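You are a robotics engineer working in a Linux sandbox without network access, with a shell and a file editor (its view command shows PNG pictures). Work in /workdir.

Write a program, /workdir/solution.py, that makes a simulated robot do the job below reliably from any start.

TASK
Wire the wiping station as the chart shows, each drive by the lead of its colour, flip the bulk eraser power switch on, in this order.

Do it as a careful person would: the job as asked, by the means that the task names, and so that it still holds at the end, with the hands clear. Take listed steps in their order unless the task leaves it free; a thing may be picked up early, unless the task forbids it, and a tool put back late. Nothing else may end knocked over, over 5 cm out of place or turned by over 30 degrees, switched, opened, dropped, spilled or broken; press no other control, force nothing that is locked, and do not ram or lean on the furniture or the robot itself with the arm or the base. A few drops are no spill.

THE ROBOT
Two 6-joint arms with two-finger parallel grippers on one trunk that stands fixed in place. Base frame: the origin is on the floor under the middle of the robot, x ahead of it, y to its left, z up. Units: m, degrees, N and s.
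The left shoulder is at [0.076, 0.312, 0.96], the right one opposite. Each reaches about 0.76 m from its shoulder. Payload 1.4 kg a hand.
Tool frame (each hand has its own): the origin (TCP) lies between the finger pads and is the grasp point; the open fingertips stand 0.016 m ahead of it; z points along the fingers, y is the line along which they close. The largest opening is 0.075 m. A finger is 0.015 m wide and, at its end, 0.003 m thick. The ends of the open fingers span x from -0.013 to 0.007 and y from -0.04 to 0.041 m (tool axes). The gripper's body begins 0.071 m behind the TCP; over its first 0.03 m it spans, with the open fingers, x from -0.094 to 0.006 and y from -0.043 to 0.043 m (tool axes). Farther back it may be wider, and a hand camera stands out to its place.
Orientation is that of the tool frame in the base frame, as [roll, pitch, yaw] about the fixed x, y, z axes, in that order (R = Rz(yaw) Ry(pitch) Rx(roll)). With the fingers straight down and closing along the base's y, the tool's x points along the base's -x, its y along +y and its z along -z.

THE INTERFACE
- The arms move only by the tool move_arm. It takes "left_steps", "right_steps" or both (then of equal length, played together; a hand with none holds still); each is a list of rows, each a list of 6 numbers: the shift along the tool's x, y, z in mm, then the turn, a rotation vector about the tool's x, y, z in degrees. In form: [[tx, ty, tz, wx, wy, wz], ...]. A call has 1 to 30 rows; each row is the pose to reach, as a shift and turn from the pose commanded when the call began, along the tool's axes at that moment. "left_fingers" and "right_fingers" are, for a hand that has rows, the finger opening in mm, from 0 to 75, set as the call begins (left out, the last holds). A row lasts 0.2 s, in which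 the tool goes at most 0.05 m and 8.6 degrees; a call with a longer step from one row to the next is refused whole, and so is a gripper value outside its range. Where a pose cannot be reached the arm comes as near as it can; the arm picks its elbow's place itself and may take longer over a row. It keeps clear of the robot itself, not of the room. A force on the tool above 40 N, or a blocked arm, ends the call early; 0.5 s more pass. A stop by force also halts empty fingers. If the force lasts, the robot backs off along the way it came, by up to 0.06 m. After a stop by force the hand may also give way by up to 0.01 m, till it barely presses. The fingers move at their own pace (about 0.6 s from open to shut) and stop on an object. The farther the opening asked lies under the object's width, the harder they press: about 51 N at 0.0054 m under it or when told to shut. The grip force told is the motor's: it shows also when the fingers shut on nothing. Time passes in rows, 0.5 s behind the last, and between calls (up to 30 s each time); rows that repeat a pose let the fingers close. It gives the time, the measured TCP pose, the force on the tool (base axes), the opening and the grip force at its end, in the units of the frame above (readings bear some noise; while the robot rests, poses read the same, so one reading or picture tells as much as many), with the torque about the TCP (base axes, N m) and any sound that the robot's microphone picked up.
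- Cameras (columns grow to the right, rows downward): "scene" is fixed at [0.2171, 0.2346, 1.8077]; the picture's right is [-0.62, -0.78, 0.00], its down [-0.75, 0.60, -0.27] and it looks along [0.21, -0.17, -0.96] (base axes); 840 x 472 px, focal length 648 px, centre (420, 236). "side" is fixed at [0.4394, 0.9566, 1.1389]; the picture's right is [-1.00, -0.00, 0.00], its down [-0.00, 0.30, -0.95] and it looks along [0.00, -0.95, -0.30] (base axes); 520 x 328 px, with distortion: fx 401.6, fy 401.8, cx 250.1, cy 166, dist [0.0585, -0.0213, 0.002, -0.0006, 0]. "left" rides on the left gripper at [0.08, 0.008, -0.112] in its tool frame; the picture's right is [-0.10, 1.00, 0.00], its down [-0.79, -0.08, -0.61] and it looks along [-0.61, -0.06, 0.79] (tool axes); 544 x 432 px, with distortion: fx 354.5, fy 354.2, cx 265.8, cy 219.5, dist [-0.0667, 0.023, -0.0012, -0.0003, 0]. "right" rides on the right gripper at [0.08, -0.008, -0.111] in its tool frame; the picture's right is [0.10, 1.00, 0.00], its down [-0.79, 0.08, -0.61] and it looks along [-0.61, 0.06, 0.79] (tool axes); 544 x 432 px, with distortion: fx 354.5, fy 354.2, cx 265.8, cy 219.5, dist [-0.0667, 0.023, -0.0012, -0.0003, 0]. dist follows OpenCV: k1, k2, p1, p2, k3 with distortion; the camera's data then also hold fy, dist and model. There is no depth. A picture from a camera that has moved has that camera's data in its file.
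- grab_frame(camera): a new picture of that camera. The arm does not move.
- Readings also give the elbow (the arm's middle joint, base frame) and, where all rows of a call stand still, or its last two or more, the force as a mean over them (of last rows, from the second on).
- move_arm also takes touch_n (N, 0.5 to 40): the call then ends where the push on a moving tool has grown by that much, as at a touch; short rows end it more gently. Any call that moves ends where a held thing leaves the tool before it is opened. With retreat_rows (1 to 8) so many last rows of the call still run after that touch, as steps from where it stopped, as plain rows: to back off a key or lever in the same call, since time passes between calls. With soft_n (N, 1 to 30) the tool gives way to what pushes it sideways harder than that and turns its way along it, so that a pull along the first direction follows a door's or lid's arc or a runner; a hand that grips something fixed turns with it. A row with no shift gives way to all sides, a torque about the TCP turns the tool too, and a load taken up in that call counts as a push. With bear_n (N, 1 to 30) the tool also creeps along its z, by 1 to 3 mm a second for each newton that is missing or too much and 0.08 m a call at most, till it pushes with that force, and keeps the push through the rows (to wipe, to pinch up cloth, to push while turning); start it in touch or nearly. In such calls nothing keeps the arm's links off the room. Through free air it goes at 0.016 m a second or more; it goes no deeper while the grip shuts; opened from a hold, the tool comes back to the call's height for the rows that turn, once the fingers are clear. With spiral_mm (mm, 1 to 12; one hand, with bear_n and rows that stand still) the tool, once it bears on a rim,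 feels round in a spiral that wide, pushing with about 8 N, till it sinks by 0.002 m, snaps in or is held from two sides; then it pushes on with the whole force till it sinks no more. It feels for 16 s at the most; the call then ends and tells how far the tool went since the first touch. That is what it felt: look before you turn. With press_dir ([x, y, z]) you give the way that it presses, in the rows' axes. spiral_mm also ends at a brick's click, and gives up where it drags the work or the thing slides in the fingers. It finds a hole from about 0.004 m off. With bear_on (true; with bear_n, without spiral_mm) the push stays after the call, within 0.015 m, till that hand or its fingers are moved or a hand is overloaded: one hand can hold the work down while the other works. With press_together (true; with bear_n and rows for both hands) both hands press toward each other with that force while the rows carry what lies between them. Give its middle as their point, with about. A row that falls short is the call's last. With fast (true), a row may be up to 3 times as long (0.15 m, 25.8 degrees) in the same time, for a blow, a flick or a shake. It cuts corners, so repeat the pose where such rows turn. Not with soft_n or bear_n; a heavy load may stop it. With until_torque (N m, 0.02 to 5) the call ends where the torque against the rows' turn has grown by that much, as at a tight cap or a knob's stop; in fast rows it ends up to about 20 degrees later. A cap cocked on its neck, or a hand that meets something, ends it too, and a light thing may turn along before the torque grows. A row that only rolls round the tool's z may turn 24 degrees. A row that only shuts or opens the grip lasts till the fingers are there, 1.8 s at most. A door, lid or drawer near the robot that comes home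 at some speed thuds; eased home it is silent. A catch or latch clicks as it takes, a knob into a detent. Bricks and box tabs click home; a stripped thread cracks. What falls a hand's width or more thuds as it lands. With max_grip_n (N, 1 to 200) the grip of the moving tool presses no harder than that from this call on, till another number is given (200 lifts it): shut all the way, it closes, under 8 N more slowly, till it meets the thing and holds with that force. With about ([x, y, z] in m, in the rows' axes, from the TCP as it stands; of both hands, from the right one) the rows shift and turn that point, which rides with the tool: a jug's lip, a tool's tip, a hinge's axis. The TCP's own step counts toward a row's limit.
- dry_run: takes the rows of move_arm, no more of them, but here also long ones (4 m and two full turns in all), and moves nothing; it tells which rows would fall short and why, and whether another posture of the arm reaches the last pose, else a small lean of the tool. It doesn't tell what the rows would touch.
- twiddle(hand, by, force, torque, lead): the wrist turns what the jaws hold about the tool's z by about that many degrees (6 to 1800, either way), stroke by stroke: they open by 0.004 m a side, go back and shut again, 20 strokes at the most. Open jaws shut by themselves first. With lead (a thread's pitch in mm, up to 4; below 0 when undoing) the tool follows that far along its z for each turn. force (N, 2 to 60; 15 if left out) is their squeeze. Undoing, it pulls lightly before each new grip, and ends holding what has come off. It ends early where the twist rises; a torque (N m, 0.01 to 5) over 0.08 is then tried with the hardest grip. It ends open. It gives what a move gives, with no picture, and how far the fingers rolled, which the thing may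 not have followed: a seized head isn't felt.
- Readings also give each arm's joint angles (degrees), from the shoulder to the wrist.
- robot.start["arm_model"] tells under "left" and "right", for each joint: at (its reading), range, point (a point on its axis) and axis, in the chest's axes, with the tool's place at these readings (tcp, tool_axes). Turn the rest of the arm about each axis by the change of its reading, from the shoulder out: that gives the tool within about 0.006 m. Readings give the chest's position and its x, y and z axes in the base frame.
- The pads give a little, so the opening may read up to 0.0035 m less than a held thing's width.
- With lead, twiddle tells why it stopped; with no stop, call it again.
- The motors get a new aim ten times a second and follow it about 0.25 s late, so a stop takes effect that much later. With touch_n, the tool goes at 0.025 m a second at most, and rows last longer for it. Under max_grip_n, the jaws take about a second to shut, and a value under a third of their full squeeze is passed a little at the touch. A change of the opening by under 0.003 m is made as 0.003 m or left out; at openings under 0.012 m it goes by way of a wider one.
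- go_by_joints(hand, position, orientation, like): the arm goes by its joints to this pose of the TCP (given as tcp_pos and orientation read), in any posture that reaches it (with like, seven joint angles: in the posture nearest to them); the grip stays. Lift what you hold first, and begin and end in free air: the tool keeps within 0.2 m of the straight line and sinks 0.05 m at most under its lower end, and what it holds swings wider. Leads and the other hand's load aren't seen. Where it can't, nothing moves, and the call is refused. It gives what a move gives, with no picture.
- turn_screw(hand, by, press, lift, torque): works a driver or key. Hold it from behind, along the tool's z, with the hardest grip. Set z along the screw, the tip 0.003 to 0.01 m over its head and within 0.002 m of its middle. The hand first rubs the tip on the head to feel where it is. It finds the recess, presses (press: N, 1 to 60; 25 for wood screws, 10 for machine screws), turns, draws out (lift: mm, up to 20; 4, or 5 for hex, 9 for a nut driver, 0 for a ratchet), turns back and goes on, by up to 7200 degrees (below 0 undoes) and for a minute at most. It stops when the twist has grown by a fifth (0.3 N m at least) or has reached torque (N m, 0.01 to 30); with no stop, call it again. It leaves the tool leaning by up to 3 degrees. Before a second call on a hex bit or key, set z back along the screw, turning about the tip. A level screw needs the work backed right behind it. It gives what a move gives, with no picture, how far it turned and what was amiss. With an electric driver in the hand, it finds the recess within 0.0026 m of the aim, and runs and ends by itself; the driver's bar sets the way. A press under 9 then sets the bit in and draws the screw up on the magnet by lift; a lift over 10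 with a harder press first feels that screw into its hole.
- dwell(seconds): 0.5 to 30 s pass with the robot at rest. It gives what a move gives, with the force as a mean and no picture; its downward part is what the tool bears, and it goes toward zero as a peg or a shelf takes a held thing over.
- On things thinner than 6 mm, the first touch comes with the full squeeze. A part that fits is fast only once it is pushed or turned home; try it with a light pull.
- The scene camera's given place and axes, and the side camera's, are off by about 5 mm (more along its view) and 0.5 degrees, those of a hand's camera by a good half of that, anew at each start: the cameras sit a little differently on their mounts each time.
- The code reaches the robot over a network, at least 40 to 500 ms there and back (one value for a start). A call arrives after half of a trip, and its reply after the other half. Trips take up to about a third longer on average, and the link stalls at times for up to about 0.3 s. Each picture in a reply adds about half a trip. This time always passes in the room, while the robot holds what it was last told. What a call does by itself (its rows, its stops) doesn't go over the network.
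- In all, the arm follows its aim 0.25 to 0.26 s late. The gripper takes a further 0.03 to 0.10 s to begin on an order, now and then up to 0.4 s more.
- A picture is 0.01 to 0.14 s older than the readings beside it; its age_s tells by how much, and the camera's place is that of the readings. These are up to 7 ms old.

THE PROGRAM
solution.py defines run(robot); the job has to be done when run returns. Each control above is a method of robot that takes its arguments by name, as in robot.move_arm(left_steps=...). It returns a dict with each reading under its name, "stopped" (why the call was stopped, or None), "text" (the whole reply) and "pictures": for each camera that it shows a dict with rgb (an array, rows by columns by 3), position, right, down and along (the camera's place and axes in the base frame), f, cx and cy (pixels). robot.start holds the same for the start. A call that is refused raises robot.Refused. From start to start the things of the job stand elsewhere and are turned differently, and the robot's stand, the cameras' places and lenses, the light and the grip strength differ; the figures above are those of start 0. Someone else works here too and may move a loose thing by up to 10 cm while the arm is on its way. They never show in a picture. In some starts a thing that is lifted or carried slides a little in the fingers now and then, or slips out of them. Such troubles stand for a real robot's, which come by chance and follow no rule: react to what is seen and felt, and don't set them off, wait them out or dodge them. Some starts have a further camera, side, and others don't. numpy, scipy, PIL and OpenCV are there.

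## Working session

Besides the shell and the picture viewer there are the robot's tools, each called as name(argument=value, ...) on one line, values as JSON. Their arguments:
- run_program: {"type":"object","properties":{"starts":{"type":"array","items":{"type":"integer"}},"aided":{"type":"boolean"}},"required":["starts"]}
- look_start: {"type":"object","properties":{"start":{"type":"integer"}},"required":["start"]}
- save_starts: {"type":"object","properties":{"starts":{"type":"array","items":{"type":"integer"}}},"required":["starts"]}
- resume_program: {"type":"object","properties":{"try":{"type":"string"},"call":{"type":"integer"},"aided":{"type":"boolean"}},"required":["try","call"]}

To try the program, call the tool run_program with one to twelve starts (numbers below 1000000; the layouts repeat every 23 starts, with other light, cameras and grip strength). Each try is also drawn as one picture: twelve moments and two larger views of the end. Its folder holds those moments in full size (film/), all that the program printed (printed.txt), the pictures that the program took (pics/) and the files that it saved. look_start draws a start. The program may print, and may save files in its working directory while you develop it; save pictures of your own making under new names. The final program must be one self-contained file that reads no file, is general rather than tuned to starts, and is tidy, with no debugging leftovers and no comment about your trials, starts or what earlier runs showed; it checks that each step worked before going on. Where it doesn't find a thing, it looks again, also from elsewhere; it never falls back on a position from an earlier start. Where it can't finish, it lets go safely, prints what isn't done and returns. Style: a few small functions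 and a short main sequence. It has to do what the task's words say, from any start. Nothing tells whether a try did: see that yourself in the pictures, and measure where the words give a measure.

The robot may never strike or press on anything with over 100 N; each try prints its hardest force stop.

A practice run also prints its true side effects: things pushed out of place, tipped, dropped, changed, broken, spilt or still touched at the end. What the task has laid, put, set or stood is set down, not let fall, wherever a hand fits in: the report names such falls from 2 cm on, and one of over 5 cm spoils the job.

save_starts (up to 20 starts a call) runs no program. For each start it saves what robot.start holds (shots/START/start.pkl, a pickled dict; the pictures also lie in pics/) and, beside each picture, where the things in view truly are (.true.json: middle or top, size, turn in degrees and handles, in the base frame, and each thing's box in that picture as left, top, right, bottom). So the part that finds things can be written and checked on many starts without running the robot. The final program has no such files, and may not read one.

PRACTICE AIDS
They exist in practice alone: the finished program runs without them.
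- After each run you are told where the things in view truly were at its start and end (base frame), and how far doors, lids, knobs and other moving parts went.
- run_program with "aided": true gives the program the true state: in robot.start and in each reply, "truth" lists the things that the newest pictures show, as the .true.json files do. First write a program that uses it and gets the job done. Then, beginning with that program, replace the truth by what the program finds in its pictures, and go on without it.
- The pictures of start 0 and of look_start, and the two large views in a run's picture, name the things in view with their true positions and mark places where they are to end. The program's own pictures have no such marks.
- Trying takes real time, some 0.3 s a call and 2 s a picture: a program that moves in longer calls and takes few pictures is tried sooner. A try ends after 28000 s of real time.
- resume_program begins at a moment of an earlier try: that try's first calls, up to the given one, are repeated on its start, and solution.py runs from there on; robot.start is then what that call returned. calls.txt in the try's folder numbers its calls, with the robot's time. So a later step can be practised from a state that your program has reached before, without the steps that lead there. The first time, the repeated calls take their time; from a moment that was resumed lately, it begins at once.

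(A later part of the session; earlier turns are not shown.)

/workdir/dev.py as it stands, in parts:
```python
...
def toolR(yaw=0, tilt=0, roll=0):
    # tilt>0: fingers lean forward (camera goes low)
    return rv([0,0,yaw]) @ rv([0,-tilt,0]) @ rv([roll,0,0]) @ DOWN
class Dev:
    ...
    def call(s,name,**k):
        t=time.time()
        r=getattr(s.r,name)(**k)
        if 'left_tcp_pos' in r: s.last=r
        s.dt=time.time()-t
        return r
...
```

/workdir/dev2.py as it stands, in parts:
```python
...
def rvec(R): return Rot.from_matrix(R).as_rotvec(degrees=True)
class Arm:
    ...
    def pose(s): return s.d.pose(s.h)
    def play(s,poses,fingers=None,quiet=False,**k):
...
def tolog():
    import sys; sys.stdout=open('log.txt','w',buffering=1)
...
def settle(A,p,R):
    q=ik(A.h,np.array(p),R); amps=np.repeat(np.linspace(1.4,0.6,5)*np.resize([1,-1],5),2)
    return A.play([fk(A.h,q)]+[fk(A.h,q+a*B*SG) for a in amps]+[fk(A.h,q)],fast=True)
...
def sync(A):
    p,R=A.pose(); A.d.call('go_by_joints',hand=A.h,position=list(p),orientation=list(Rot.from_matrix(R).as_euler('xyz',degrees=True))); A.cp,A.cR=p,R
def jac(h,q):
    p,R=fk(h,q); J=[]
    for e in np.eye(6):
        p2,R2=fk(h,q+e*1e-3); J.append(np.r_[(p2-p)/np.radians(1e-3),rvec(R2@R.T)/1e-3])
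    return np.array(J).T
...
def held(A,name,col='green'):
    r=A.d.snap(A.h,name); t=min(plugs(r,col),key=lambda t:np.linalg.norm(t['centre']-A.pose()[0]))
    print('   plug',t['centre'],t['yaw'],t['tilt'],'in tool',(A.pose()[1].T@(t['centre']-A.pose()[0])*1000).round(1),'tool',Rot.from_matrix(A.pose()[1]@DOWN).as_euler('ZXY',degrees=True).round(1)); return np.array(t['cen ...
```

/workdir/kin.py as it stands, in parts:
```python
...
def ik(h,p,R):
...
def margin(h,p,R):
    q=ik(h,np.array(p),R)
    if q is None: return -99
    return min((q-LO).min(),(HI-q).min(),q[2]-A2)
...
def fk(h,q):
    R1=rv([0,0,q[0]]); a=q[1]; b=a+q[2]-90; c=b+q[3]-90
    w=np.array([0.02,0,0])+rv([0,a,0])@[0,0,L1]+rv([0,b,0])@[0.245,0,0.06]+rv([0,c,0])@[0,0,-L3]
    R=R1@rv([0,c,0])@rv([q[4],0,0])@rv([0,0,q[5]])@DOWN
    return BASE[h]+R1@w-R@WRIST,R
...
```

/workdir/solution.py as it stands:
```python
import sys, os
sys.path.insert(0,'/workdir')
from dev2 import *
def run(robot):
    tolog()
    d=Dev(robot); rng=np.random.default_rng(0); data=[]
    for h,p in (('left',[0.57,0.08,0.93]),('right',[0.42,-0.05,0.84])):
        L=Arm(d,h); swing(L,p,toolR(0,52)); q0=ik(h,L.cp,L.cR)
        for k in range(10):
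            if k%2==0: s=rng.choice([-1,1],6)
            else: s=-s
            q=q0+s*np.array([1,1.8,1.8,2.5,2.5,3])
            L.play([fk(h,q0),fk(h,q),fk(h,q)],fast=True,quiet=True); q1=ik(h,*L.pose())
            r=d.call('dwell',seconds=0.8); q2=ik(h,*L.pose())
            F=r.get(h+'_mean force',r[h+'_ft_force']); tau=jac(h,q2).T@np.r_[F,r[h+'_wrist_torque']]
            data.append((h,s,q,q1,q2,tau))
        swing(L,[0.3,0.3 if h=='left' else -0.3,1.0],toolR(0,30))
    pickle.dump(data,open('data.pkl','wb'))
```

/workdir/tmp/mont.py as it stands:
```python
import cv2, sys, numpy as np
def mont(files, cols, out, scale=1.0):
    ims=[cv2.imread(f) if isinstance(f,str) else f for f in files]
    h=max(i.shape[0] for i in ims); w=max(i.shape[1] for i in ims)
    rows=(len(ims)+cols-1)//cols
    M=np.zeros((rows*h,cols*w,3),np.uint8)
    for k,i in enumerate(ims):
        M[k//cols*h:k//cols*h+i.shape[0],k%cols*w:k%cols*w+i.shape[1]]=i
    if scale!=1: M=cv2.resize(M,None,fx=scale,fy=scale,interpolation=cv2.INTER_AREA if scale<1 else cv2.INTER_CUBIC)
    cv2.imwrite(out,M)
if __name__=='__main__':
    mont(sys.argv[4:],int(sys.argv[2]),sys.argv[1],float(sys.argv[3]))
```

```bash
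cd /workdir && cat runs/008_start4/solution.py; python3 tmp/mont.py tmp/a.png 2 1.3 runs/008_start4/d0.png runs/008_start4/d2.png runs/008_start4/h0.png runs/008_start4/h2.png; python3 -c "
from dev2 import *
for x,z in ((0.40,0.80),(0.48,0.80),(0.52,0.80),(0.55,0.88),(0.6,0.88),(0.64,0.88)):
    print(x,z,[[int(margin('left',[x,y,z],toolR(0,a))) for a in (0,10,20,30,40,50,60,70,80,90)] for y in (0.1,-0.1)])
"
```

```text
import sys, os
sys.path.insert(0,'/workdir')
from dev2 import *
def run(robot):
    tolog()
    d=Dev(robot); L=Arm(d,'left'); Rr=Arm(d,'right')
    swing(Rr,[0.30,-0.30,1.0],toolR(0,10))
    g=np.array([0.458,0.29,0.745])
    R=graspR(-90,36)
    swing(L,[0.46,0.29,0.85],R,fingers=32)
    L.go(g+[0,0,0.03],R); settle(L,L.cp,L.cR); r=d.snap('left','g0')
    tip=R@[0,0,0.012]
    c=find(r['pictures']['left'],g)
    L.go(np.r_[(c-tip)[:2]+[0,0.003],0.73],touch_n=4,step=10)
    L.go(L.cp,fingers=0,hold=3); held(L,'g1')
    L.go(L.cp+[0,0,0.1]); sync(L); held(L,'g2')
    swing(L,[0.50,0.15,0.95],toolR(4,54))
    for name,S,yaw in (('d',np.array([0.5864,0.0659,0.845]),4),('h',np.array([0.4758,-0.0019,0.769]),-5)):
        L.go(S+[-0.01,0,0.06],toolR(yaw,54)); c=held(L,name+'0')
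        settle(L,L.cp+(L.pose()[0]-L.cp)+S+[0,0,0.0215+0.012]-c,L.cR); c=held(L,name+'1')
        settle(L,L.cp+S+[0,0,0.0215+0.005]-c,L.cR); c=held(L,name+'2')
        dn=L.cR.T@[0,0,-1]
        r=L.play([(L.cp,L.cR)]*3,bear_n=15,spiral_mm=5,press_dir=list(dn)); print(r['text']); held(L,name+'3'); d.snap('side',name+'s')
        r=d.call('dwell',seconds=0.5);held(L,name+'4')
        L.go(L.cp+[0,0,0.06],step=10); held(L,name+'5'); sync(L)
        L.go([0.47,0.0,0.92])
0.4 0.8 [[37, 50, 64, 55, 46, 38, 31, 22, -3, -29], [-99, 12, 35, 48, 55, 46, 38, 30, 24, 8]]
0.48 0.8 [[20, 39, 55, 71, 64, 54, 46, 28, 6, -15], [-99, -99, -99, 22, 44, 51, 44, 37, 32, 16]]
0.52 0.8 [[-99, 29, 49, 67, 70, 63, 53, 33, 12, -8], [-99, -99, -99, -99, 26, 46, 46, 40, 36, 21]]
0.55 0.88 [[-99, -99, 26, 48, 66, 67, 63, 51, 30, 9], [-99, -99, -99, -99, -99, 23, 45, 42, 38, 33]]
0.6 0.88 [[-99, -99, -99, 26, 52, 69, 66, 56, 36, 16], [-99, -99, -99, -99, -99, -99, 20, 42, 42, 40]]
0.64 0.88 [[-99, -99, -99, -99, 30, 54, 67, 61, 41, 22], [-99, -99, -99, -99, -99, -99, -99, 17, 36, 41]]
```

View /workdir/tmp/a.png

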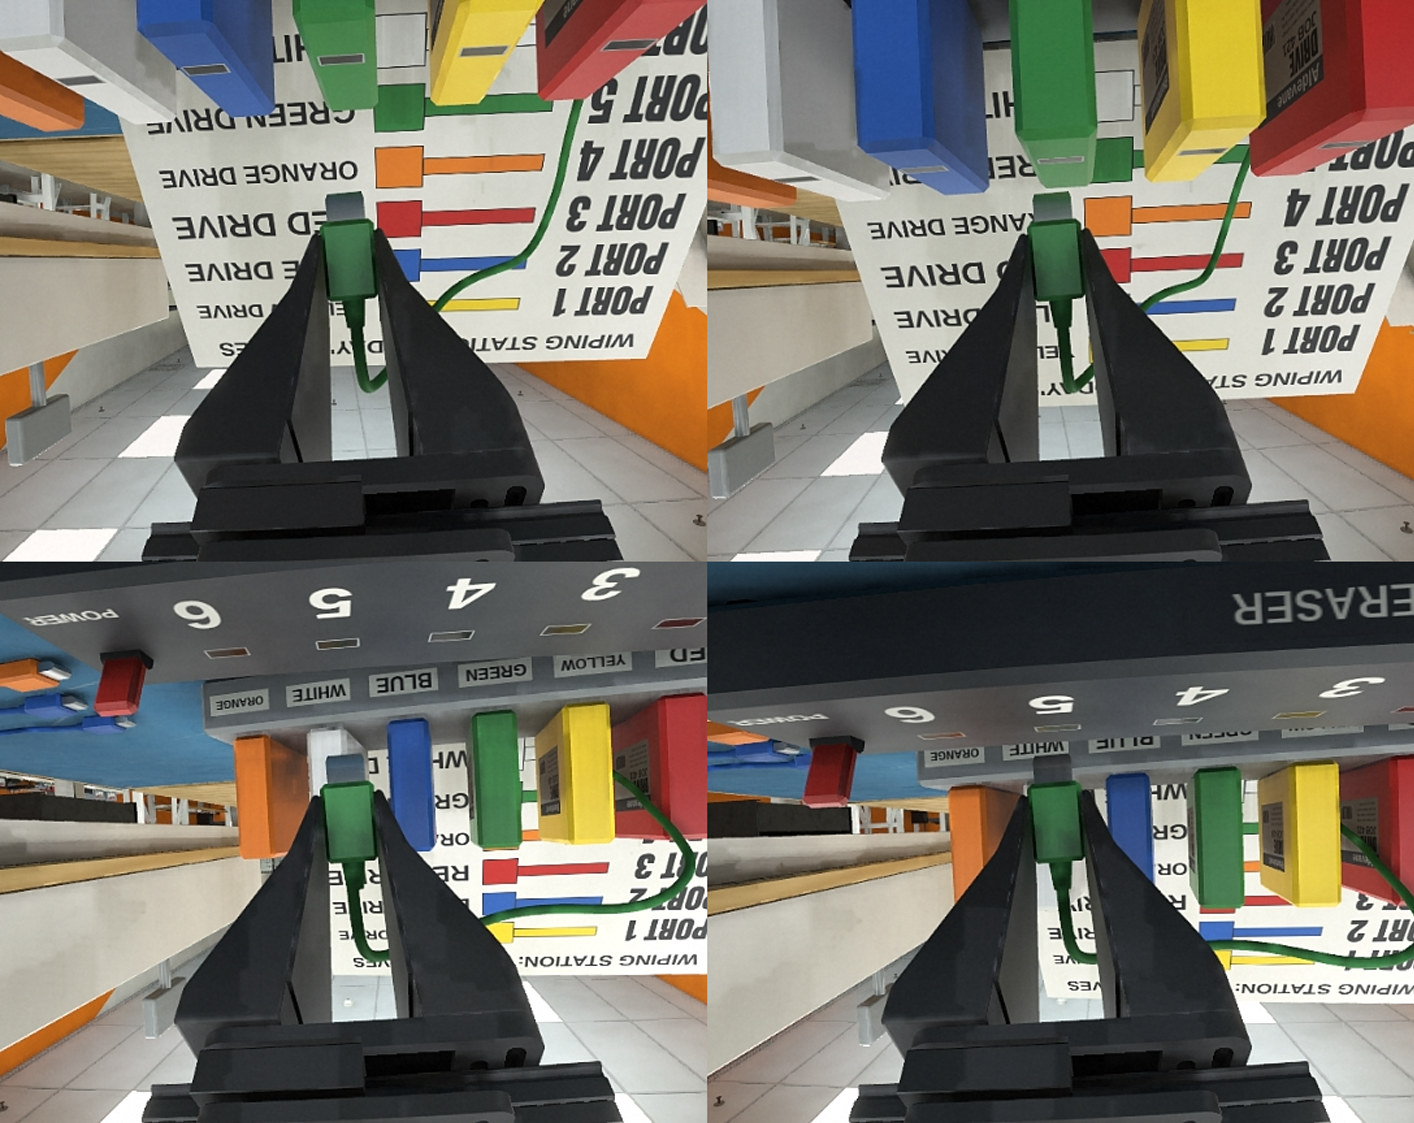

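```bash
cd /workdir && cat > dev3.py <<'E'
from dev2 import *
KP=np.array([80,80,80,10,10,10.])
def loadq(h,q,F,tip):
    # joint offsets (deg) that make the arm push with F at the tool point tip
    p,R=fk(h,q); J=jac(h,q); F=np.array(F,float)
    return np.degrees(J.T@np.r_[F,np.cross(R@tip,F)]/KP)
def rowsq(A,Q,**k):
    return A.play([fk(A.h,q) for q in Q],fast=True,**k)
E
cat > solution.py <<'E'
import sys, os
sys.path.insert(0,'/workdir')
from dev3 import *
def run(robot):
    tolog()
    d=Dev(robot); d.call('dwell',seconds=0.5); L=Arm(d,'left'); sync(L)
    S=np.array([0.5864,0.0659,0.845]); R=toolR(4,54)
    p=np.array([0.5808,0.0651,0.883])
    settle(L,p,R); c=held(L,'a0')
    p=p+S+[0,0,0.0215+0.003]-c
    settle(L,p,R); c=held(L,'a1')
    p=p+(S-c)*[1,1,0]
    settle(L,p,R); c=held(L,'a2')
    tip=L.pose()[1].T@(c-[0,0,0.0215]-L.pose()[0]); print('tip',tip)
    q0=ik('left',p-[0,0,0.003],R)
    for F in (0,2,4,6,9,12,16,20,25,30):
        q=q0+loadq('left',q0,[0,0,-F],tip)
        r=rowsq(L,[q]*4); print(F,r.get('left_mean force'),[l for l in r['text'].split('\n') if not l.startswith(('left_','right_','chest','t:'))]); held(L,f'f{F}')
    for F in (20,10,0,-2,-4):
        q=q0+loadq('left',q0,[0,0,-F],tip)
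        r=rowsq(L,[q]*4); print(F,r.get('left_mean force')); held(L,f'b{F}')
E
```

```text
(no output)
```

resume_program(try="008_start4", call=18, aided=true)

```text
start 4: the program crashed; ended at 49 s after 23 calls; force stops 0; side effects: wiping green lead a is still touched; picture: runs/010_start4/film.png
truly, at the start (base frame, m): red drive lead middle [0.599, 0.374, 0.743]; red drive plug middle [0.564, 0.275, 0.745], turned 174.0 degrees; red drive plug middle [0.614, 0.27, 0.745], turned 174.0 degrees; yellow drive lead middle [0.393, 0.376, 0.743]; yellow drive plug middle [0.361, 0.275, 0.745], turned 176.0 degrees; yellow drive plug middle [0.411, 0.272, 0.745], turned 176.0 degrees; green drive lead middle [0.481, 0.391, 0.743]; green drive plug middle [0.458, 0.288, 0.745], turned -180.0 degrees; green drive plug middle [0.508, 0.289, 0.745], turned -180.0 degrees; blue drive lead middle [0.607, -0.291, 0.743]; blue drive plug middle [0.578, -0.19, 0.745], turned 3.0 degrees; blue drive plug middle [0.628, -0.188, 0.745], turned 3.0 degrees; white drive lead middle [0.35, -0.23, 0.743]; white drive plug middle [0.343, -0.125, 0.745], turned -10.0 degrees; white drive plug middle [0.393, -0.134, 0.745], turned -10.0 degrees; orange drive lead middle [0.514, -0.268, 0.743]
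truly, at the end (base frame, m): red drive lead middle [0.599, 0.374, 0.743]; red drive plug middle [0.564, 0.275, 0.745], turned 174.0 degrees; red drive plug middle [0.614, 0.27, 0.745], turned 174.0 degrees; yellow drive lead middle [0.393, 0.376, 0.743]; yellow drive plug middle [0.361, 0.275, 0.745], turned 176.0 degrees; yellow drive plug middle [0.411, 0.272, 0.745], turned 176.0 degrees; green drive lead middle [0.634, 0.141, 0.843]; green drive plug middle [0.585, 0.07, 0.859], turned 95.0 degrees; green drive plug middle [0.543, 0.201, 0.752], turned -119.0 degrees; blue drive lead middle [0.607, -0.291, 0.743]; blue drive plug middle [0.578, -0.19, 0.745], turned 3.0 degrees; blue drive plug middle [0.628, -0.188, 0.745], turned 3.0 degrees; white drive lead middle [0.35, -0.23, 0.743]; white drive plug middle [0.343, -0.125, 0.745], turned -10.0 degrees; white drive plug middle [0.393, -0.134, 0.745], turned -10.0 degrees; orange drive lead middle [0.514, -0.268, 0.743]
Traceback (most recent call last):
  File "solution.py", line 18, in run
    r=rowsq(L,[q]*4); print(F,r.get('left_mean force'),[l for l in r['text'].split('\n') if not l.startswith(('left_','right_','chest','t:'))]); held(L,f'f{F}')
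  File "/workdir/dev3.py", line 8, in rowsq
    return A.play([fk(A.h,q) for q in Q],fast=True,**k)
           ~~~~~~^^^^^^^^^^^^^^^^^^^^^^^^^^^^^^^^^^^^^^
  File "/workdir/dev2.py", line 11, in play
    r=s.d.call('move_arm',**k)
  File "/workdir/dev.py", line 17, in call
    r=getattr(s.r,name)(**k)
Refused: row 1 steps farther than a row can; nothing moved
```

```bash
cd /workdir && cat runs/010_start4/log.txt
```

```text
left t=31.3 p=[0.579  0.0661 0.8792] m-c=[-1.8  1.  -3.8] rot=[0.2 0.4 0.1] F=[-3.3, 2.7, -1.9] w=0.0161 dJ=[-0.   0.1  0.4  0.   0.2  0.1] stop=None
   plug [0.588, 0.066, 0.877] 96.0 2 in tool [-3.6 -0.8  8.5] tool [  4.1   0.2 -53.6]
left t=34.4 p=[0.5771 0.0655 0.872 ] m-c=[-2.1  0.5 -3.5] rot=[ 0.1  0.5 -0. ] F=[-0.6, -1.0, -0.2] w=0.0161 dJ=[-0.   0.1  0.3  0.2 -0.2  0.2] stop=None
   plug [0.586, 0.065, 0.87] 95.0 2 in tool [-3.7 -1.1  8.3] tool [  4.    0.1 -53.5]
left t=37.5 p=[0.577  0.0663 0.8713] m-c=[-2.6  0.4 -4.2] rot=[0.3 0.4 0.2] F=[-1.5, 0.6, -0.6] w=0.0161 dJ=[-0.2  0.2  0.4  0.   0.3  0.2] stop=None
   plug [0.587, 0.067, 0.869] 96.0 2 in tool [-4.1 -0.   9.4] tool [  4.2   0.3 -53.6]
tip [ 0.0132 -0.0002  0.0222]
left t=39.0 p=[0.577  0.0664 0.8712] m-c=[-2.6  0.5 -1.3] rot=[0.3 0.4 0.2] F=[-1.7, 0.5, 0.5] w=0.0161 dJ=[-0.2 -0.1  0.2  0.6  0.3  0.2] stop=None
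0 [-1.06, 0.66, 0.25] ["left joints allow a turn about the tool's z of: [140.0, -90.0]"]
   plug [0.587, 0.067, 0.869] 96.0 2 in tool [-4.2 -0.1  9.4] tool [  4.2   0.3 -53.6]
left t=40.5 p=[0.5758 0.0671 0.8692] m-c=[ 5.1 -2.4 12.4] rot=[-0.9 -1.9  0.4] F=[-1.5, 1.7, 1.1] w=0.0161 dJ=[-0.1 -0.8 -0.4 -0.8  0.5  0.2] stop=None
2 [-2.38, 0.75, 1.06] ["left joints allow a turn about the tool's z of: [140.0, -90.0]"]
   plug [0.585, 0.067, 0.868] 95.0 2 in tool [-4.6 -0.8  8.1] tool [  4.1   0.4 -53.1]
left t=42.0 p=[0.5737 0.0688 0.8665] m-c=[12.4 -4.6 24.9] rot=[-1.7 -4.   0.7] F=[0.3, -1.9, 3.3] w=0.0161 dJ=[ 0.  -1.6 -0.8 -1.9  0.9  0.1] stop=None
4 [0.49, -0.06, 3.81] ["left joints allow a turn about the tool's z of: [140.0, -90.0]"]
   plug [0.583, 0.068, 0.865] 95.0 2 in tool [-4.5 -1.5  8.2] tool [  4.    0.9 -52.3]
left t=43.6 p=[0.5734 0.0687 0.8655] m-c=[21.9 -8.9 38.5] rot=[-3.  -6.7  1. ] F=[0.4, 0.2, 6.4] w=0.0161 dJ=[ 0.  -2.3 -1.4 -3.5  1.3  0.1] stop=None
6 [-0.76, 0.56, 4.86] ["left joints allow a turn about the tool's z of: [140.0, -90.0]"]
   plug [0.583, 0.068, 0.865] 95.0 2 in tool [-5.5 -1.4  7.8] tool [  3.9   0.9 -52.2]
left t=45.1 p=[0.5741 0.0693 0.8627] m-c=[ 38.3 -15.1  56.5] rot=[ -5.  -11.2   1.3] F=[-1.6, 1.0, 6.4] w=0.0161 dJ=[ 0.1 -3.3 -1.8 -7.1  1.8  0. ] stop=None
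9 [1.16, -0.14, 6.8] ["left joints allow a turn about the tool's z of: [140.0, -90.0]"]
   plug [0.585, 0.069, 0.863] 95.0 2 in tool [-6.9 -1.   8.4] tool [  3.8   0.7 -52.3]
left t=46.6 p=[0.5727 0.0694 0.8608] m-c=[ 53.6 -22.4  73.9] rot=[ -6.6 -15.1   1.7] F=[-2.5, 1.9, 10.2] w=0.0161 dJ=[ 0.1 -4.4 -2.6 -9.3  2.5  0.1] stop=None
12 [-2.18, 1.51, 9.4] ["left joints allow a turn about the tool's z of: [140.0, -90.0]"]
   plug [0.585, 0.069, 0.863] 95.0 2 in tool [-9.3 -1.2  8.3] tool [  3.7   0.9 -51.9]
left t=48.6 p=[0.575  0.069  0.8612] m-c=[ 79.4 -33.3  97.6] rot=[ -9.1 -21.5   2.4] F=[-0.6, 0.6, 1.1] w=0.0161 dJ=[  0.1  -5.7  -3.8 -13.6   3.8   0.2] stop=stopped in row 4 (left hand): the arm was blocked; the commanded pose is now the measured one
    ["left joints allow a turn about the tool's z of: [140.0, -90.0]", 'stops so far: 1', 'stopped in row 4 (left hand): the arm was blocked; the commanded pose is now the measured one']
16 [0.44, 0.34, 12.55] ["left joints allow a turn about the tool's z of: [140.0, -90.0]", 'stops so far: 1', 'stopped in row 4 (left hand): the arm was blocked; the commanded pose is now the measured one']
   plug [0.585, 0.07, 0.859] 95.0 2 in tool [-4.4  0.3  9.3] tool [  4.    0.7 -52.5]
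```

```bash
cd /workdir && python3 - <<'E'
import cv2,sys
sys.path.insert(0,'tmp')
from mont import mont
ims=[cv2.resize(cv2.imread(f'runs/010_start4/{n}.png')[90:250,200:340],None,fx=2.5,fy=2.5,interpolation=cv2.INTER_CUBIC)[::-1,::-1].copy() for n in 'a1 a2 f2 f4 f6 f9 f12 f16'.split()]
mont(ims,4,'tmp/a.png')
E
cat runs/010_start4/calls.txt
```

```text
1 1.8 s move_arm
2 5.0 s move_arm
3 5.9 s move_arm
4 8.9 s move_arm
5 9.0 s grab_frame
6 10.9 s move_arm
7 12.5 s move_arm
8 12.6 s grab_frame
9 13.8 s move_arm
10 14.6 s go_by_joints
11 14.6 s grab_frame
12 18.9 s move_arm
13 20.2 s move_arm
14 20.3 s grab_frame
15 23.3 s move_arm
16 23.4 s grab_frame
17 26.4 s move_arm
18 26.5 s grab_frame
19 27.6 s dwell
20 28.4 s go_by_joints
21 31.3 s move_arm
22 31.4 s grab_frame
23 34.4 s move_arm
24 34.5 s grab_frame
25 37.5 s move_arm
26 37.5 s grab_frame
27 39.0 s move_arm
28 39.0 s grab_frame
29 40.5 s move_arm
30 40.5 s grab_frame
31 42.0 s move_arm
32 42.0 s grab_frame
33 43.6 s move_arm
34 43.7 s grab_frame
35 45.1 s move_arm
36 45.2 s grab_frame
37 46.6 s move_arm
38 46.6 s grab_frame
39 48.6 s move_arm
40 48.6 s grab_frame
```

View /workdir/tmp/a.png

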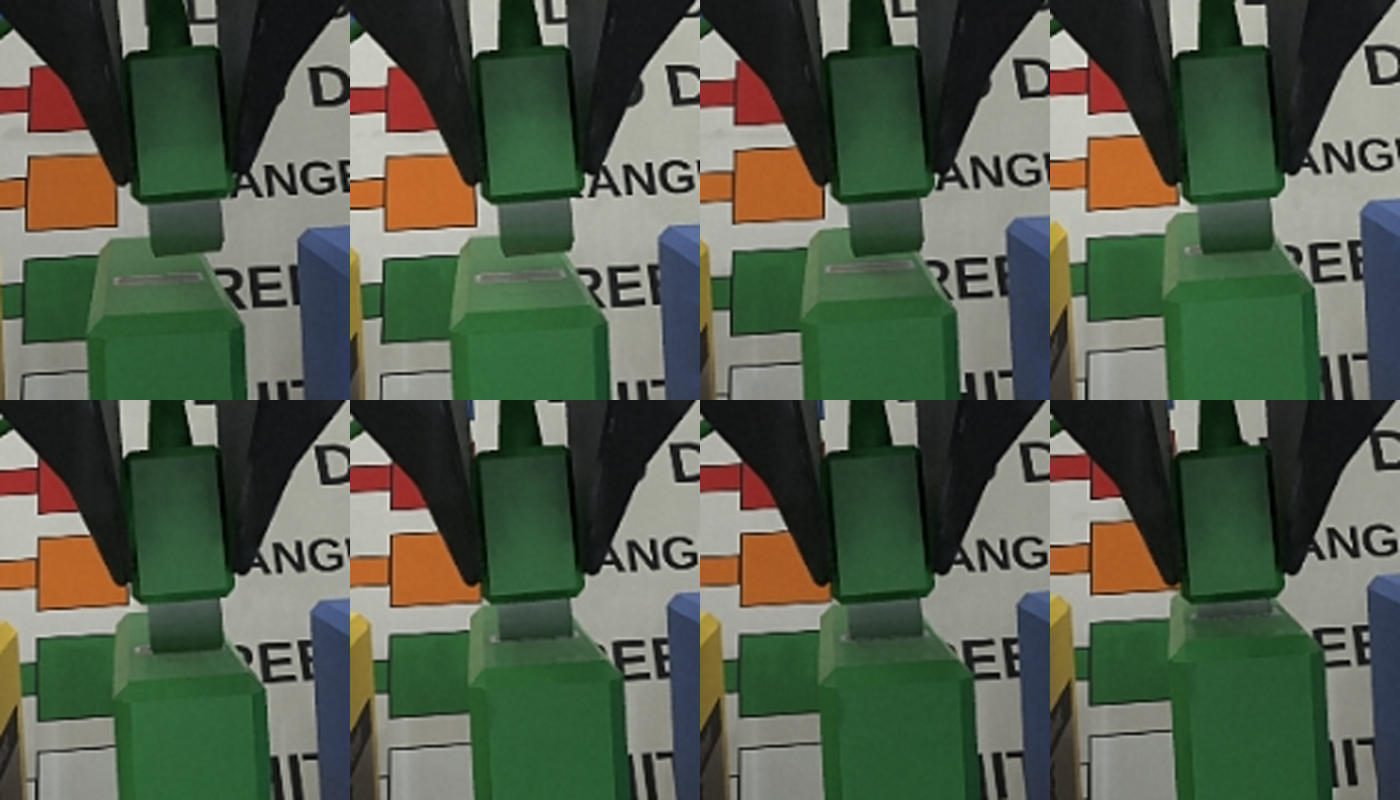

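```bash
cd /workdir
cat > solution.py <<'E'
import sys, os
sys.path.insert(0,'/workdir')
from dev3 import *
def txt(r): return [l for l in r['text'].split('\n') if not l.startswith(('left_','right_','chest','t:','left joints'))]
def run(robot):
    tolog()
    d=Dev(robot); L=Arm(d,'left')
    R=toolR(4,54); p=np.array([0.5796,0.0659,0.8725]); L.cp,L.cR=p,R
    tip=np.array([0.0132,0,0.0222])
    q0=ik('left',p+[0,0.001,0],R)
    def push(Fs,name,q0):
        r=rowsq(L,[q0+loadq('left',q0,[0,0,-F],tip) for F in Fs]); print(Fs,r.get('left_mean force'),txt(r)); held(L,name); return r
    push([3,6,8,8,8],'a',q0)
    r=push([16,24,24,24,24,24,24,24,24],'b',q0)
    if not r['stopped']: push([12,0,0],'c',q0)
    q0=ik('left',*L.pose())
    r=push([10,20,30,30,20,10,0,0],'d',q0)
    q0=ik('left',*L.pose())
    for F in (3,6,9,12):
        r=push([-F]*3,f'p{F}',q0)
E
```

```text
(no output)
```

resume_program(try="010_start4", call=28, aided=true)

```text
start 4: the program ran to its end; ended at 51 s after 14 calls; force stops 0; side effects: wiping green lead a is still touched; picture: runs/011_start4/film.png
truly, at the start (base frame, m): red drive lead middle [0.599, 0.374, 0.743]; red drive plug middle [0.564, 0.275, 0.745], turned 174.0 degrees; red drive plug middle [0.614, 0.27, 0.745], turned 174.0 degrees; yellow drive lead middle [0.393, 0.376, 0.743]; yellow drive plug middle [0.361, 0.275, 0.745], turned 176.0 degrees; yellow drive plug middle [0.411, 0.272, 0.745], turned 176.0 degrees; green drive lead middle [0.481, 0.391, 0.743]; green drive plug middle [0.458, 0.288, 0.745], turned -180.0 degrees; green drive plug middle [0.508, 0.289, 0.745], turned -180.0 degrees; blue drive lead middle [0.607, -0.291, 0.743]; blue drive plug middle [0.578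, -0.19, 0.745], turned 3.0 degrees; blue drive plug middle [0.628, -0.188, 0.745], turned 3.0 degrees; white drive lead middle [0.35, -0.23, 0.743]; white drive plug middle [0.343, -0.125, 0.745], turned -10.0 degrees; white drive plug middle [0.393, -0.134, 0.745], turned -10.0 degrees; orange drive lead middle [0.514, -0.268, 0.743]
truly, at the end (base frame, m): red drive lead middle [0.599, 0.374, 0.743]; red drive plug middle [0.564, 0.275, 0.745], turned 174.0 degrees; red drive plug middle [0.614, 0.27, 0.745], turned 174.0 degrees; yellow drive lead middle [0.393, 0.376, 0.743]; yellow drive plug middle [0.361, 0.275, 0.745], turned 176.0 degrees; yellow drive plug middle [0.411, 0.272, 0.745], turned 176.0 degrees; green drive lead middle [0.632, 0.141, 0.878]; green drive plug middle [0.616, 0.055, 0.921], turned 96.0 degrees; green drive plug middle [0.549, 0.195, 0.752], turned -111.0 degrees; blue drive lead middle [0.607, -0.291, 0.743]; blue drive plug middle [0.578, -0.19, 0.745], turned 3.0 degrees; blue drive plug middle [0.628, -0.188, 0.745], turned 3.0 degrees; white drive lead middle [0.35, -0.23, 0.743]; white drive plug middle [0.343, -0.125, 0.745], turned -10.0 degrees; white drive plug middle [0.393, -0.134, 0.745], turned -10.0 degrees; orange drive lead middle [0.514, -0.268, 0.743]
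```

```bash
cd /workdir && cat runs/011_start4/log.txt
```

```text
left t=40.7 p=[0.5731 0.0677 0.8653] m-c=[ 32.  -15.3  52.3] rot=[-4.4 -9.6  1.2] F=[0.4, -0.4, 8.6] w=0.0161 dJ=[-0.2 -3.  -2.  -5.4  1.8  0.3] stop=None
[3, 6, 8, 8, 8] [0.59, -0.47, 8.42] []
   plug [0.584, 0.067, 0.865] 95.0 2 in tool [-6.4 -1.4  8.7] tool [  3.7   0.7 -52.2]
left t=43.7 p=[0.5733 0.0681 0.8662] m-c=[128.5 -58.2 140.6] rot=[-14.  -33.7   3.2] F=[-0.7, 0.3, 2.4] w=0.0161 dJ=[ -0.2  -9.7  -5.5 -20.9   5.8   0.4] stop=stopped in row 9 (left hand): the arm was blocked; the commanded pose is now the measured one
    ["left joints allow a turn about the tool's z of: [140.0, -90.0]", 'stops so far: 1', 'stopped in row 9 (left hand): the arm was blocked; the commanded pose is now the measured one']
[16, 24, 24, 24, 24, 24, 24, 24, 24] [1.25, -1.59, 21.61] ['stops so far: 1', 'stopped in row 9 (left hand): the arm was blocked; the commanded pose is now the measured one']
   plug [0.583, 0.068, 0.865] 95.0 2 in tool [-4.9 -0.8  8.4] tool [  4.    0.2 -52.9]
left t=45.3 p=[0.5724 0.068  0.8654] m-c=[-0.9 -0.1 -0.8] rot=[-0.4 -0.  -0.1] F=[-1.7, 1.5, 1.8] w=0.0161 dJ=[-0.  -0.1  0.4 -0.5 -0.2  0.2] stop=stopped in row 5 (left hand): the arm was blocked; the commanded pose is now the measured one
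    ["left joints allow a turn about the tool's z of: [140.0, -90.0]", 'stops so far: 2', 'stopped in row 5 (left hand): the arm was blocked; the commanded pose is now the measured one']
[10, 20, 30, 30, 20, 10, 0, 0] None ['stops so far: 2', 'stopped in row 5 (left hand): the arm was blocked; the commanded pose is now the measured one']
   plug [0.583, 0.068, 0.865] 95.0 3 in tool [-6.1 -0.7  8.7] tool [  3.9  -0.1 -52.9]
left t=46.6 p=[0.5742 0.0684 0.8677] m-c=[-10.6   5.3 -21.5] rot=[ 1.8  3.7 -0.3] F=[-1.8, 2.0, -0.9] w=0.0161 dJ=[ 0.1  1.2  0.7  2.3 -0.5 -0. ] stop=None
[-3, -3, -3] [-2.03, 0.96, -0.46] ['stops so far: 2']
   plug [0.583, 0.068, 0.865] 95.0 3 in tool [-3.  -1.   8.6] tool [  4.2  -0.2 -53.4]
left t=47.9 p=[0.5841 0.063  0.8802] m-c=[-11.9   4.1 -33.8] rot=[ 2.4  5.4 -0.8] F=[-2.2, 0.2, -0.7] w=0.0161 dJ=[ 0.1  2.2  0.2  3.4 -1.   0.1] stop=None
[-6, -6, -6] [-1.87, 1.39, -1.4] ['stops so far: 2']
   plug [0.593, 0.063, 0.878] 95.0 4 in tool [-3.2 -0.6  8.6] tool [  4.3  -1.7 -55.7]
left t=49.2 p=[0.593  0.0598 0.8932] m-c=[-12.9   4.4 -46.6] rot=[ 3.2  6.2 -0.7] F=[0.6, 0.2, -2.5] w=0.0161 dJ=[-0.   3.2  0.7  3.  -0.8  0.1] stop=None
[-9, -9, -9] [0.42, -0.2, -2.97] ['stops so far: 2']
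   plug [0.603, 0.06, 0.891] 96.0 7 in tool [-3.2 -0.5  9.7] tool [  4.9  -3.2 -58.9]
left t=50.5 p=[0.6058 0.0541 0.9223] m-c=[ -8.6   1.3 -44.1] rot=[ 3.   5.9 -0.8] F=[0.4, -0.2, -2.4] w=0.0161 dJ=[-0.   3.3 -0.1  3.5 -0.8  0.1] stop=None
[-12, -12, -12] [0.09, 0.33, -2.88] ['stops so far: 2']
   plug [0.616, 0.055, 0.921] 96.0 12 in tool [-3.5  0.1  9.7] tool [  5.2  -5.8 -63.2]
```

```bash
cd /workdir && cat >> dev3.py <<'E'
def txt(r): return [l for l in r['text'].split('\n') if not l.startswith(('left_','right_','chest','t:','left joints','right joints','stops so'))]
E
cat > solution.py <<'E'
import sys, os
sys.path.insert(0,'/workdir')
from dev3 import *
def run(robot):
    tolog()
    d=Dev(robot); d.call('dwell',seconds=0.5); L=Arm(d,'left')
    tip=np.array([0.0132,0,0.0222])
    def push(Fs,name,q0):
        r=rowsq(L,[q0+loadq('left',q0,[0,0,-F],tip) for F in Fs]); print(Fs,r.get('left_mean force'),txt(r),[k for k in r if 'sound' in k or 'hear' in k]); held(L,name); return r
    q0=ik('left',*L.pose())
    push([8,14,14,14,14,8,0],'a',q0)
    push([9,18,18,18,18,9,0],'b',q0)
    push([11,22,22,22,22,11,0],'c',q0)
    push([13,26,26,26,26,13,0],'d',q0)
    q0=ik('left',*L.pose())
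    for F in (3,6,9,12,16):
        r=push([-F/2]+[-F]*3,f'p{F}',q0)
E
```

```text
(no output)
```

resume_program(try="010_start4", call=40, aided=true)

```text
start 4: the program ran to its end; ended at 67 s after 19 calls; force stops 0; side effects: wiping green lead a is still touched; picture: runs/012_start4/film.png
truly, at the start (base frame, m): red drive lead middle [0.599, 0.374, 0.743]; red drive plug middle [0.564, 0.275, 0.745], turned 174.0 degrees; red drive plug middle [0.614, 0.27, 0.745], turned 174.0 degrees; yellow drive lead middle [0.393, 0.376, 0.743]; yellow drive plug middle [0.361, 0.275, 0.745], turned 176.0 degrees; yellow drive plug middle [0.411, 0.272, 0.745], turned 176.0 degrees; green drive lead middle [0.481, 0.391, 0.743]; green drive plug middle [0.458, 0.288, 0.745], turned -180.0 degrees; green drive plug middle [0.508, 0.289, 0.745], turned -180.0 degrees; blue drive lead middle [0.607, -0.291, 0.743]; blue drive plug middle [0.578, -0.19, 0.745], turned 3.0 degrees; blue drive plug middle [0.628, -0.188, 0.745], turned 3.0 degrees; white drive lead middle [0.35, -0.23, 0.743]; white drive plug middle [0.343, -0.125, 0.745], turned -10.0 degrees; white drive plug middle [0.393, -0.134, 0.745], turned -10.0 degrees; orange drive lead middle [0.514, -0.268, 0.743]
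truly, at the end (base frame, m): red drive lead middle [0.599, 0.374, 0.743]; red drive plug middle [0.564, 0.275, 0.745], turned 174.0 degrees; red drive plug middle [0.614, 0.27, 0.745], turned 174.0 degrees; yellow drive lead middle [0.393, 0.376, 0.743]; yellow drive plug middle [0.361, 0.275, 0.745], turned 176.0 degrees; yellow drive plug middle [0.411, 0.272, 0.745], turned 176.0 degrees; green drive lead middle [0.634, 0.14, 0.841]; green drive plug middle [0.585, 0.07, 0.857], turned 95.0 degrees; green drive plug middle [0.543, 0.202, 0.752], turned -119.0 degrees; blue drive lead middle [0.607, -0.291, 0.743]; blue drive plug middle [0.578, -0.19, 0.745], turned 3.0 degrees; blue drive plug middle [0.628, -0.188, 0.745], turned 3.0 degrees; white drive lead middle [0.35, -0.23, 0.743]; white drive plug middle [0.343, -0.125, 0.745], turned -10.0 degrees; white drive plug middle [0.393, -0.134, 0.745], turned -10.0 degrees; orange drive lead middle [0.514, -0.268, 0.743]
```

```bash
cd /workdir && cat runs/012_start4/log.txt
```

```text
left t=51.7 p=[0.5745 0.0681 0.861 ] m-c=[-0.7 -1.  -0.3] rot=[-0.1 -0.2  0. ] F=[-1.7, 0.6, 1.5] w=0.0161 dJ=[-0.2 -0.1  0.2 -0.3  0.2  0.1] stop=None
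[8, 14, 14, 14, 14, 8, 0] None [] []
   plug [0.585, 0.07, 0.859] 96.0 2 in tool [-4.8  1.1  9.7] tool [  4.    0.7 -52.7]
left t=53.8 p=[0.5745 0.0686 0.8589] m-c=[-0.7 -0.5 -2.4] rot=[-0.5 -0.6 -0.1] F=[-0.6, 0.6, -0.2] w=0.0161 dJ=[-0.1 -0.2  1.4 -2.  -0.1  0.1] stop=None
[9, 18, 18, 18, 18, 9, 0] None ['heard: snap'] ['heard']
   plug [0.585, 0.07, 0.857] 95.0 2 in tool [-4.8  0.7  9.6] tool [  3.8   0.2 -53.1]
left t=55.9 p=[0.5753 0.0691 0.8588] m-c=[ 0.1  0.  -2.5] rot=[-0.1 -0.  -0.1] F=[-2.0, 0.6, 1.0] w=0.0161 dJ=[ 0.   0.1  0.4 -0.6 -0.  -0. ] stop=None
[11, 22, 22, 22, 22, 11, 0] None [] []
   plug [0.585, 0.07, 0.857] 95.0 2 in tool [-4.5  0.2  8.8] tool [  3.9   0.6 -52.5]
left t=58.0 p=[0.5744 0.0683 0.8587] m-c=[-0.8 -0.8 -2.6] rot=[-0.1 -0.1 -0.1] F=[0.4, 0.8, 0.1] w=0.0161 dJ=[-0.1  0.1  0.6 -0.8 -0.   0.1] stop=None
[13, 26, 26, 26, 26, 13, 0] None [] []
   plug [0.585, 0.07, 0.857] 95.0 2 in tool [-5.1  1.   9.5] tool [  3.9   0.6 -52.6]
left t=59.5 p=[0.5752 0.0684 0.8597] m-c=[-11.7   5.  -22.6] rot=[ 1.7  4.  -0.4] F=[0.0, 0.9, -1.9] w=0.0161 dJ=[ 0.   1.1  0.8  2.4 -0.7  0. ] stop=None
[-1.5, -3, -3, -3] [-0.55, 0.75, -2.84] [] []
   plug [0.585, 0.07, 0.857] 95.0 2 in tool [-3.8  0.9  9.5] tool [  4.    0.5 -52.8]
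left t=61.0 p=[0.5756 0.0681 0.8608] m-c=[-22.6   8.9 -46.2] rot=[ 3.6  7.9 -1.1] F=[0.9, 0.8, -5.1] w=0.0161 dJ=[ 0.   2.2  1.6  4.9 -1.5  0. ] stop=None
[-3.0, -6, -6, -6] [0.46, -0.31, -4.3] [] []
   plug [0.585, 0.07, 0.857] 95.0 2 in tool [-2.7  1.2  9.9] tool [  4.    0.4 -53. ]
left t=62.5 p=[0.5766 0.0688 0.8616] m-c=[-31.6  13.1 -71. ] rot=[ 5.4 11.9 -1.7] F=[-0.1, -0.8, -6.4] w=0.0161 dJ=[ 0.1  3.4  2.4  7.3 -2.2  0. ] stop=None
[-4.5, -9, -9, -9] [0.01, 0.24, -6.9] [] []
   plug [0.585, 0.07, 0.857] 95.0 2 in tool [-1.4  0.6  9.5] tool [  4.1   0.4 -53.1]
left t=64.5 p=[0.5753 0.0693 0.8597] m-c=[-41.6  16.2 -99.3] rot=[ 7.6 16.3 -2.4] F=[1.3, -0.7, -0.8] w=0.0161 dJ=[ 0.1  4.6  3.2 10.1 -3.   0. ] stop=stopped in row 4 (left hand): the arm was blocked; the commanded pose is now the measured one
    ["left joints allow a turn about the tool's z of: [140.0, -90.0]", 'stops so far: 2', 'stopped in row 4 (left hand): the arm was blocked; the commanded pose is now the measured one']
[-6.0, -12, -12, -12] [-0.2, -0.19, -9.21] ['stopped in row 4 (left hand): the arm was blocked; the commanded pose is now the measured one'] []
   plug [0.585, 0.07, 0.857] 95.0 2 in tool [-3.7 -0.   9.4] tool [  4.    0.5 -52.8]
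left t=66.5 p=[0.5755 0.0693 0.8602] m-c=[ -50.7   18.5 -135.1] rot=[10.3 21.7 -3.5] F=[1.6, -1.0, -1.9] w=0.0161 dJ=[ 0.1  6.2  4.3 13.5 -4.1 -0. ] stop=stopped in row 4 (left hand): the arm was blocked; the commanded pose is now the measured one
    ["left joints allow a turn about the tool's z of: [140.0, -90.0]", 'stops so far: 3', 'stopped in row 4 (left hand): the arm was blocked; the commanded pose is now the measured one']
[-8.0, -16, -16, -16] [-1.71, 0.39, -13.62] ['stopped in row 4 (left hand): the arm was blocked; the commanded pose is now the measured one'] []
   plug [0.585, 0.07, 0.857] 95.0 2 in tool [-3.2  0.   9.5] tool [  3.9   0.5 -52.8]
```

```bash
cd /workdir
cat > solution.py <<'E'
import sys, os
sys.path.insert(0,'/workdir')
from dev3 import *
def run(robot):
    tolog()
    d=Dev(robot); L=Arm(d,'left')
    R=toolR(4,54); p=np.array([0.5796,0.0659,0.8725]); L.cp,L.cR=p,R
    tip=np.array([0.0132,0,0.0222])
    def push(Fs,q0):
        r=rowsq(L,[q0+loadq('left',q0,F,tip) for F in Fs],quiet=True); P,Q=L.pose()
        print(np.array(Fs[-1]),'tip',((P+Q@tip-p1-R@tip)*1000).round(1),'rot',rvec(Q@R.T).round(1),r.get('left_mean force'),txt(r)); return r
    for Fz in (4,7):
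        p1=p+[0.022,0.004,-0.003]
        settle(L,p1+[0,0,0.006],R); q0=ik('left',p1,R)
        push([[0,0,-Fz]]*3,q0); held(L,'a')
        for a in (1.5,2.5,3.5,4.5,5.5):
            for s in (1,-1):
                push([[s*a,0,-Fz]]*2,q0)
            if abs(L.pose()[0][0]-p1[0])>0.013: break
        held(L,'b')
        push([[0,0,0]]*2,q0)
        settle(L,p1+[0,0,0.006],R); push([[0,0,-Fz]]*3,q0)
        for a in (1,1.5,2,2.5,3,3.5):
            for s in (1,-1):
                push([[0,s*a,-Fz]]*2,q0)
            if abs(L.pose()[0][1]-p1[1])>0.004: break
        held(L,'c')
        push([[0,0,0]]*2,q0)
E
```

```text
(no output)
```

resume_program(try="010_start4", call=28, aided=true)

```text
start 4: the program ran to its end; ended at 104 s after 62 calls; force stops 0; side effects: wiping green lead a is still touched; picture: runs/013_start4/film.png
truly, at the start (base frame, m): red drive lead middle [0.599, 0.374, 0.743]; red drive plug middle [0.564, 0.275, 0.745], turned 174.0 degrees; red drive plug middle [0.614, 0.27, 0.745], turned 174.0 degrees; yellow drive lead middle [0.393, 0.376, 0.743]; yellow drive plug middle [0.361, 0.275, 0.745], turned 176.0 degrees; yellow drive plug middle [0.411, 0.272, 0.745], turned 176.0 degrees; green drive lead middle [0.481, 0.391, 0.743]; green drive plug middle [0.458, 0.288, 0.745], turned -180.0 degrees; green drive plug middle [0.508, 0.289, 0.745], turned -180.0 degrees; blue drive lead middle [0.607, -0.291, 0.743]; blue drive plug middle [0.578, -0.19, 0.745], turned 3.0 degrees; blue drive plug middle [0.628, -0.188, 0.745], turned 3.0 degrees; white drive lead middle [0.35, -0.23, 0.743]; white drive plug middle [0.343, -0.125, 0.745], turned -10.0 degrees; white drive plug middle [0.393, -0.134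, 0.745], turned -10.0 degrees; orange drive lead middle [0.514, -0.268, 0.743]
truly, at the end (base frame, m): red drive lead middle [0.599, 0.374, 0.743]; red drive plug middle [0.564, 0.275, 0.745], turned 174.0 degrees; red drive plug middle [0.614, 0.27, 0.745], turned 174.0 degrees; yellow drive lead middle [0.393, 0.376, 0.743]; yellow drive plug middle [0.361, 0.275, 0.745], turned 176.0 degrees; yellow drive plug middle [0.411, 0.272, 0.745], turned 176.0 degrees; green drive lead middle [0.647, 0.141, 0.839]; green drive plug middle [0.608, 0.072, 0.866], turned 95.0 degrees; green drive plug middle [0.546, 0.201, 0.753], turned -127.0 degrees; blue drive lead middle [0.607, -0.291, 0.743]; blue drive plug middle [0.578, -0.19, 0.745], turned 3.0 degrees; blue drive plug middle [0.628, -0.188, 0.745], turned 3.0 degrees; white drive lead middle [0.35, -0.23, 0.743]; white drive plug middle [0.343, -0.125, 0.745], turned -10.0 degrees; white drive plug middle [0.393, -0.134, 0.745], turned -10.0 degrees; orange drive lead middle [0.514, -0.268, 0.743]
```

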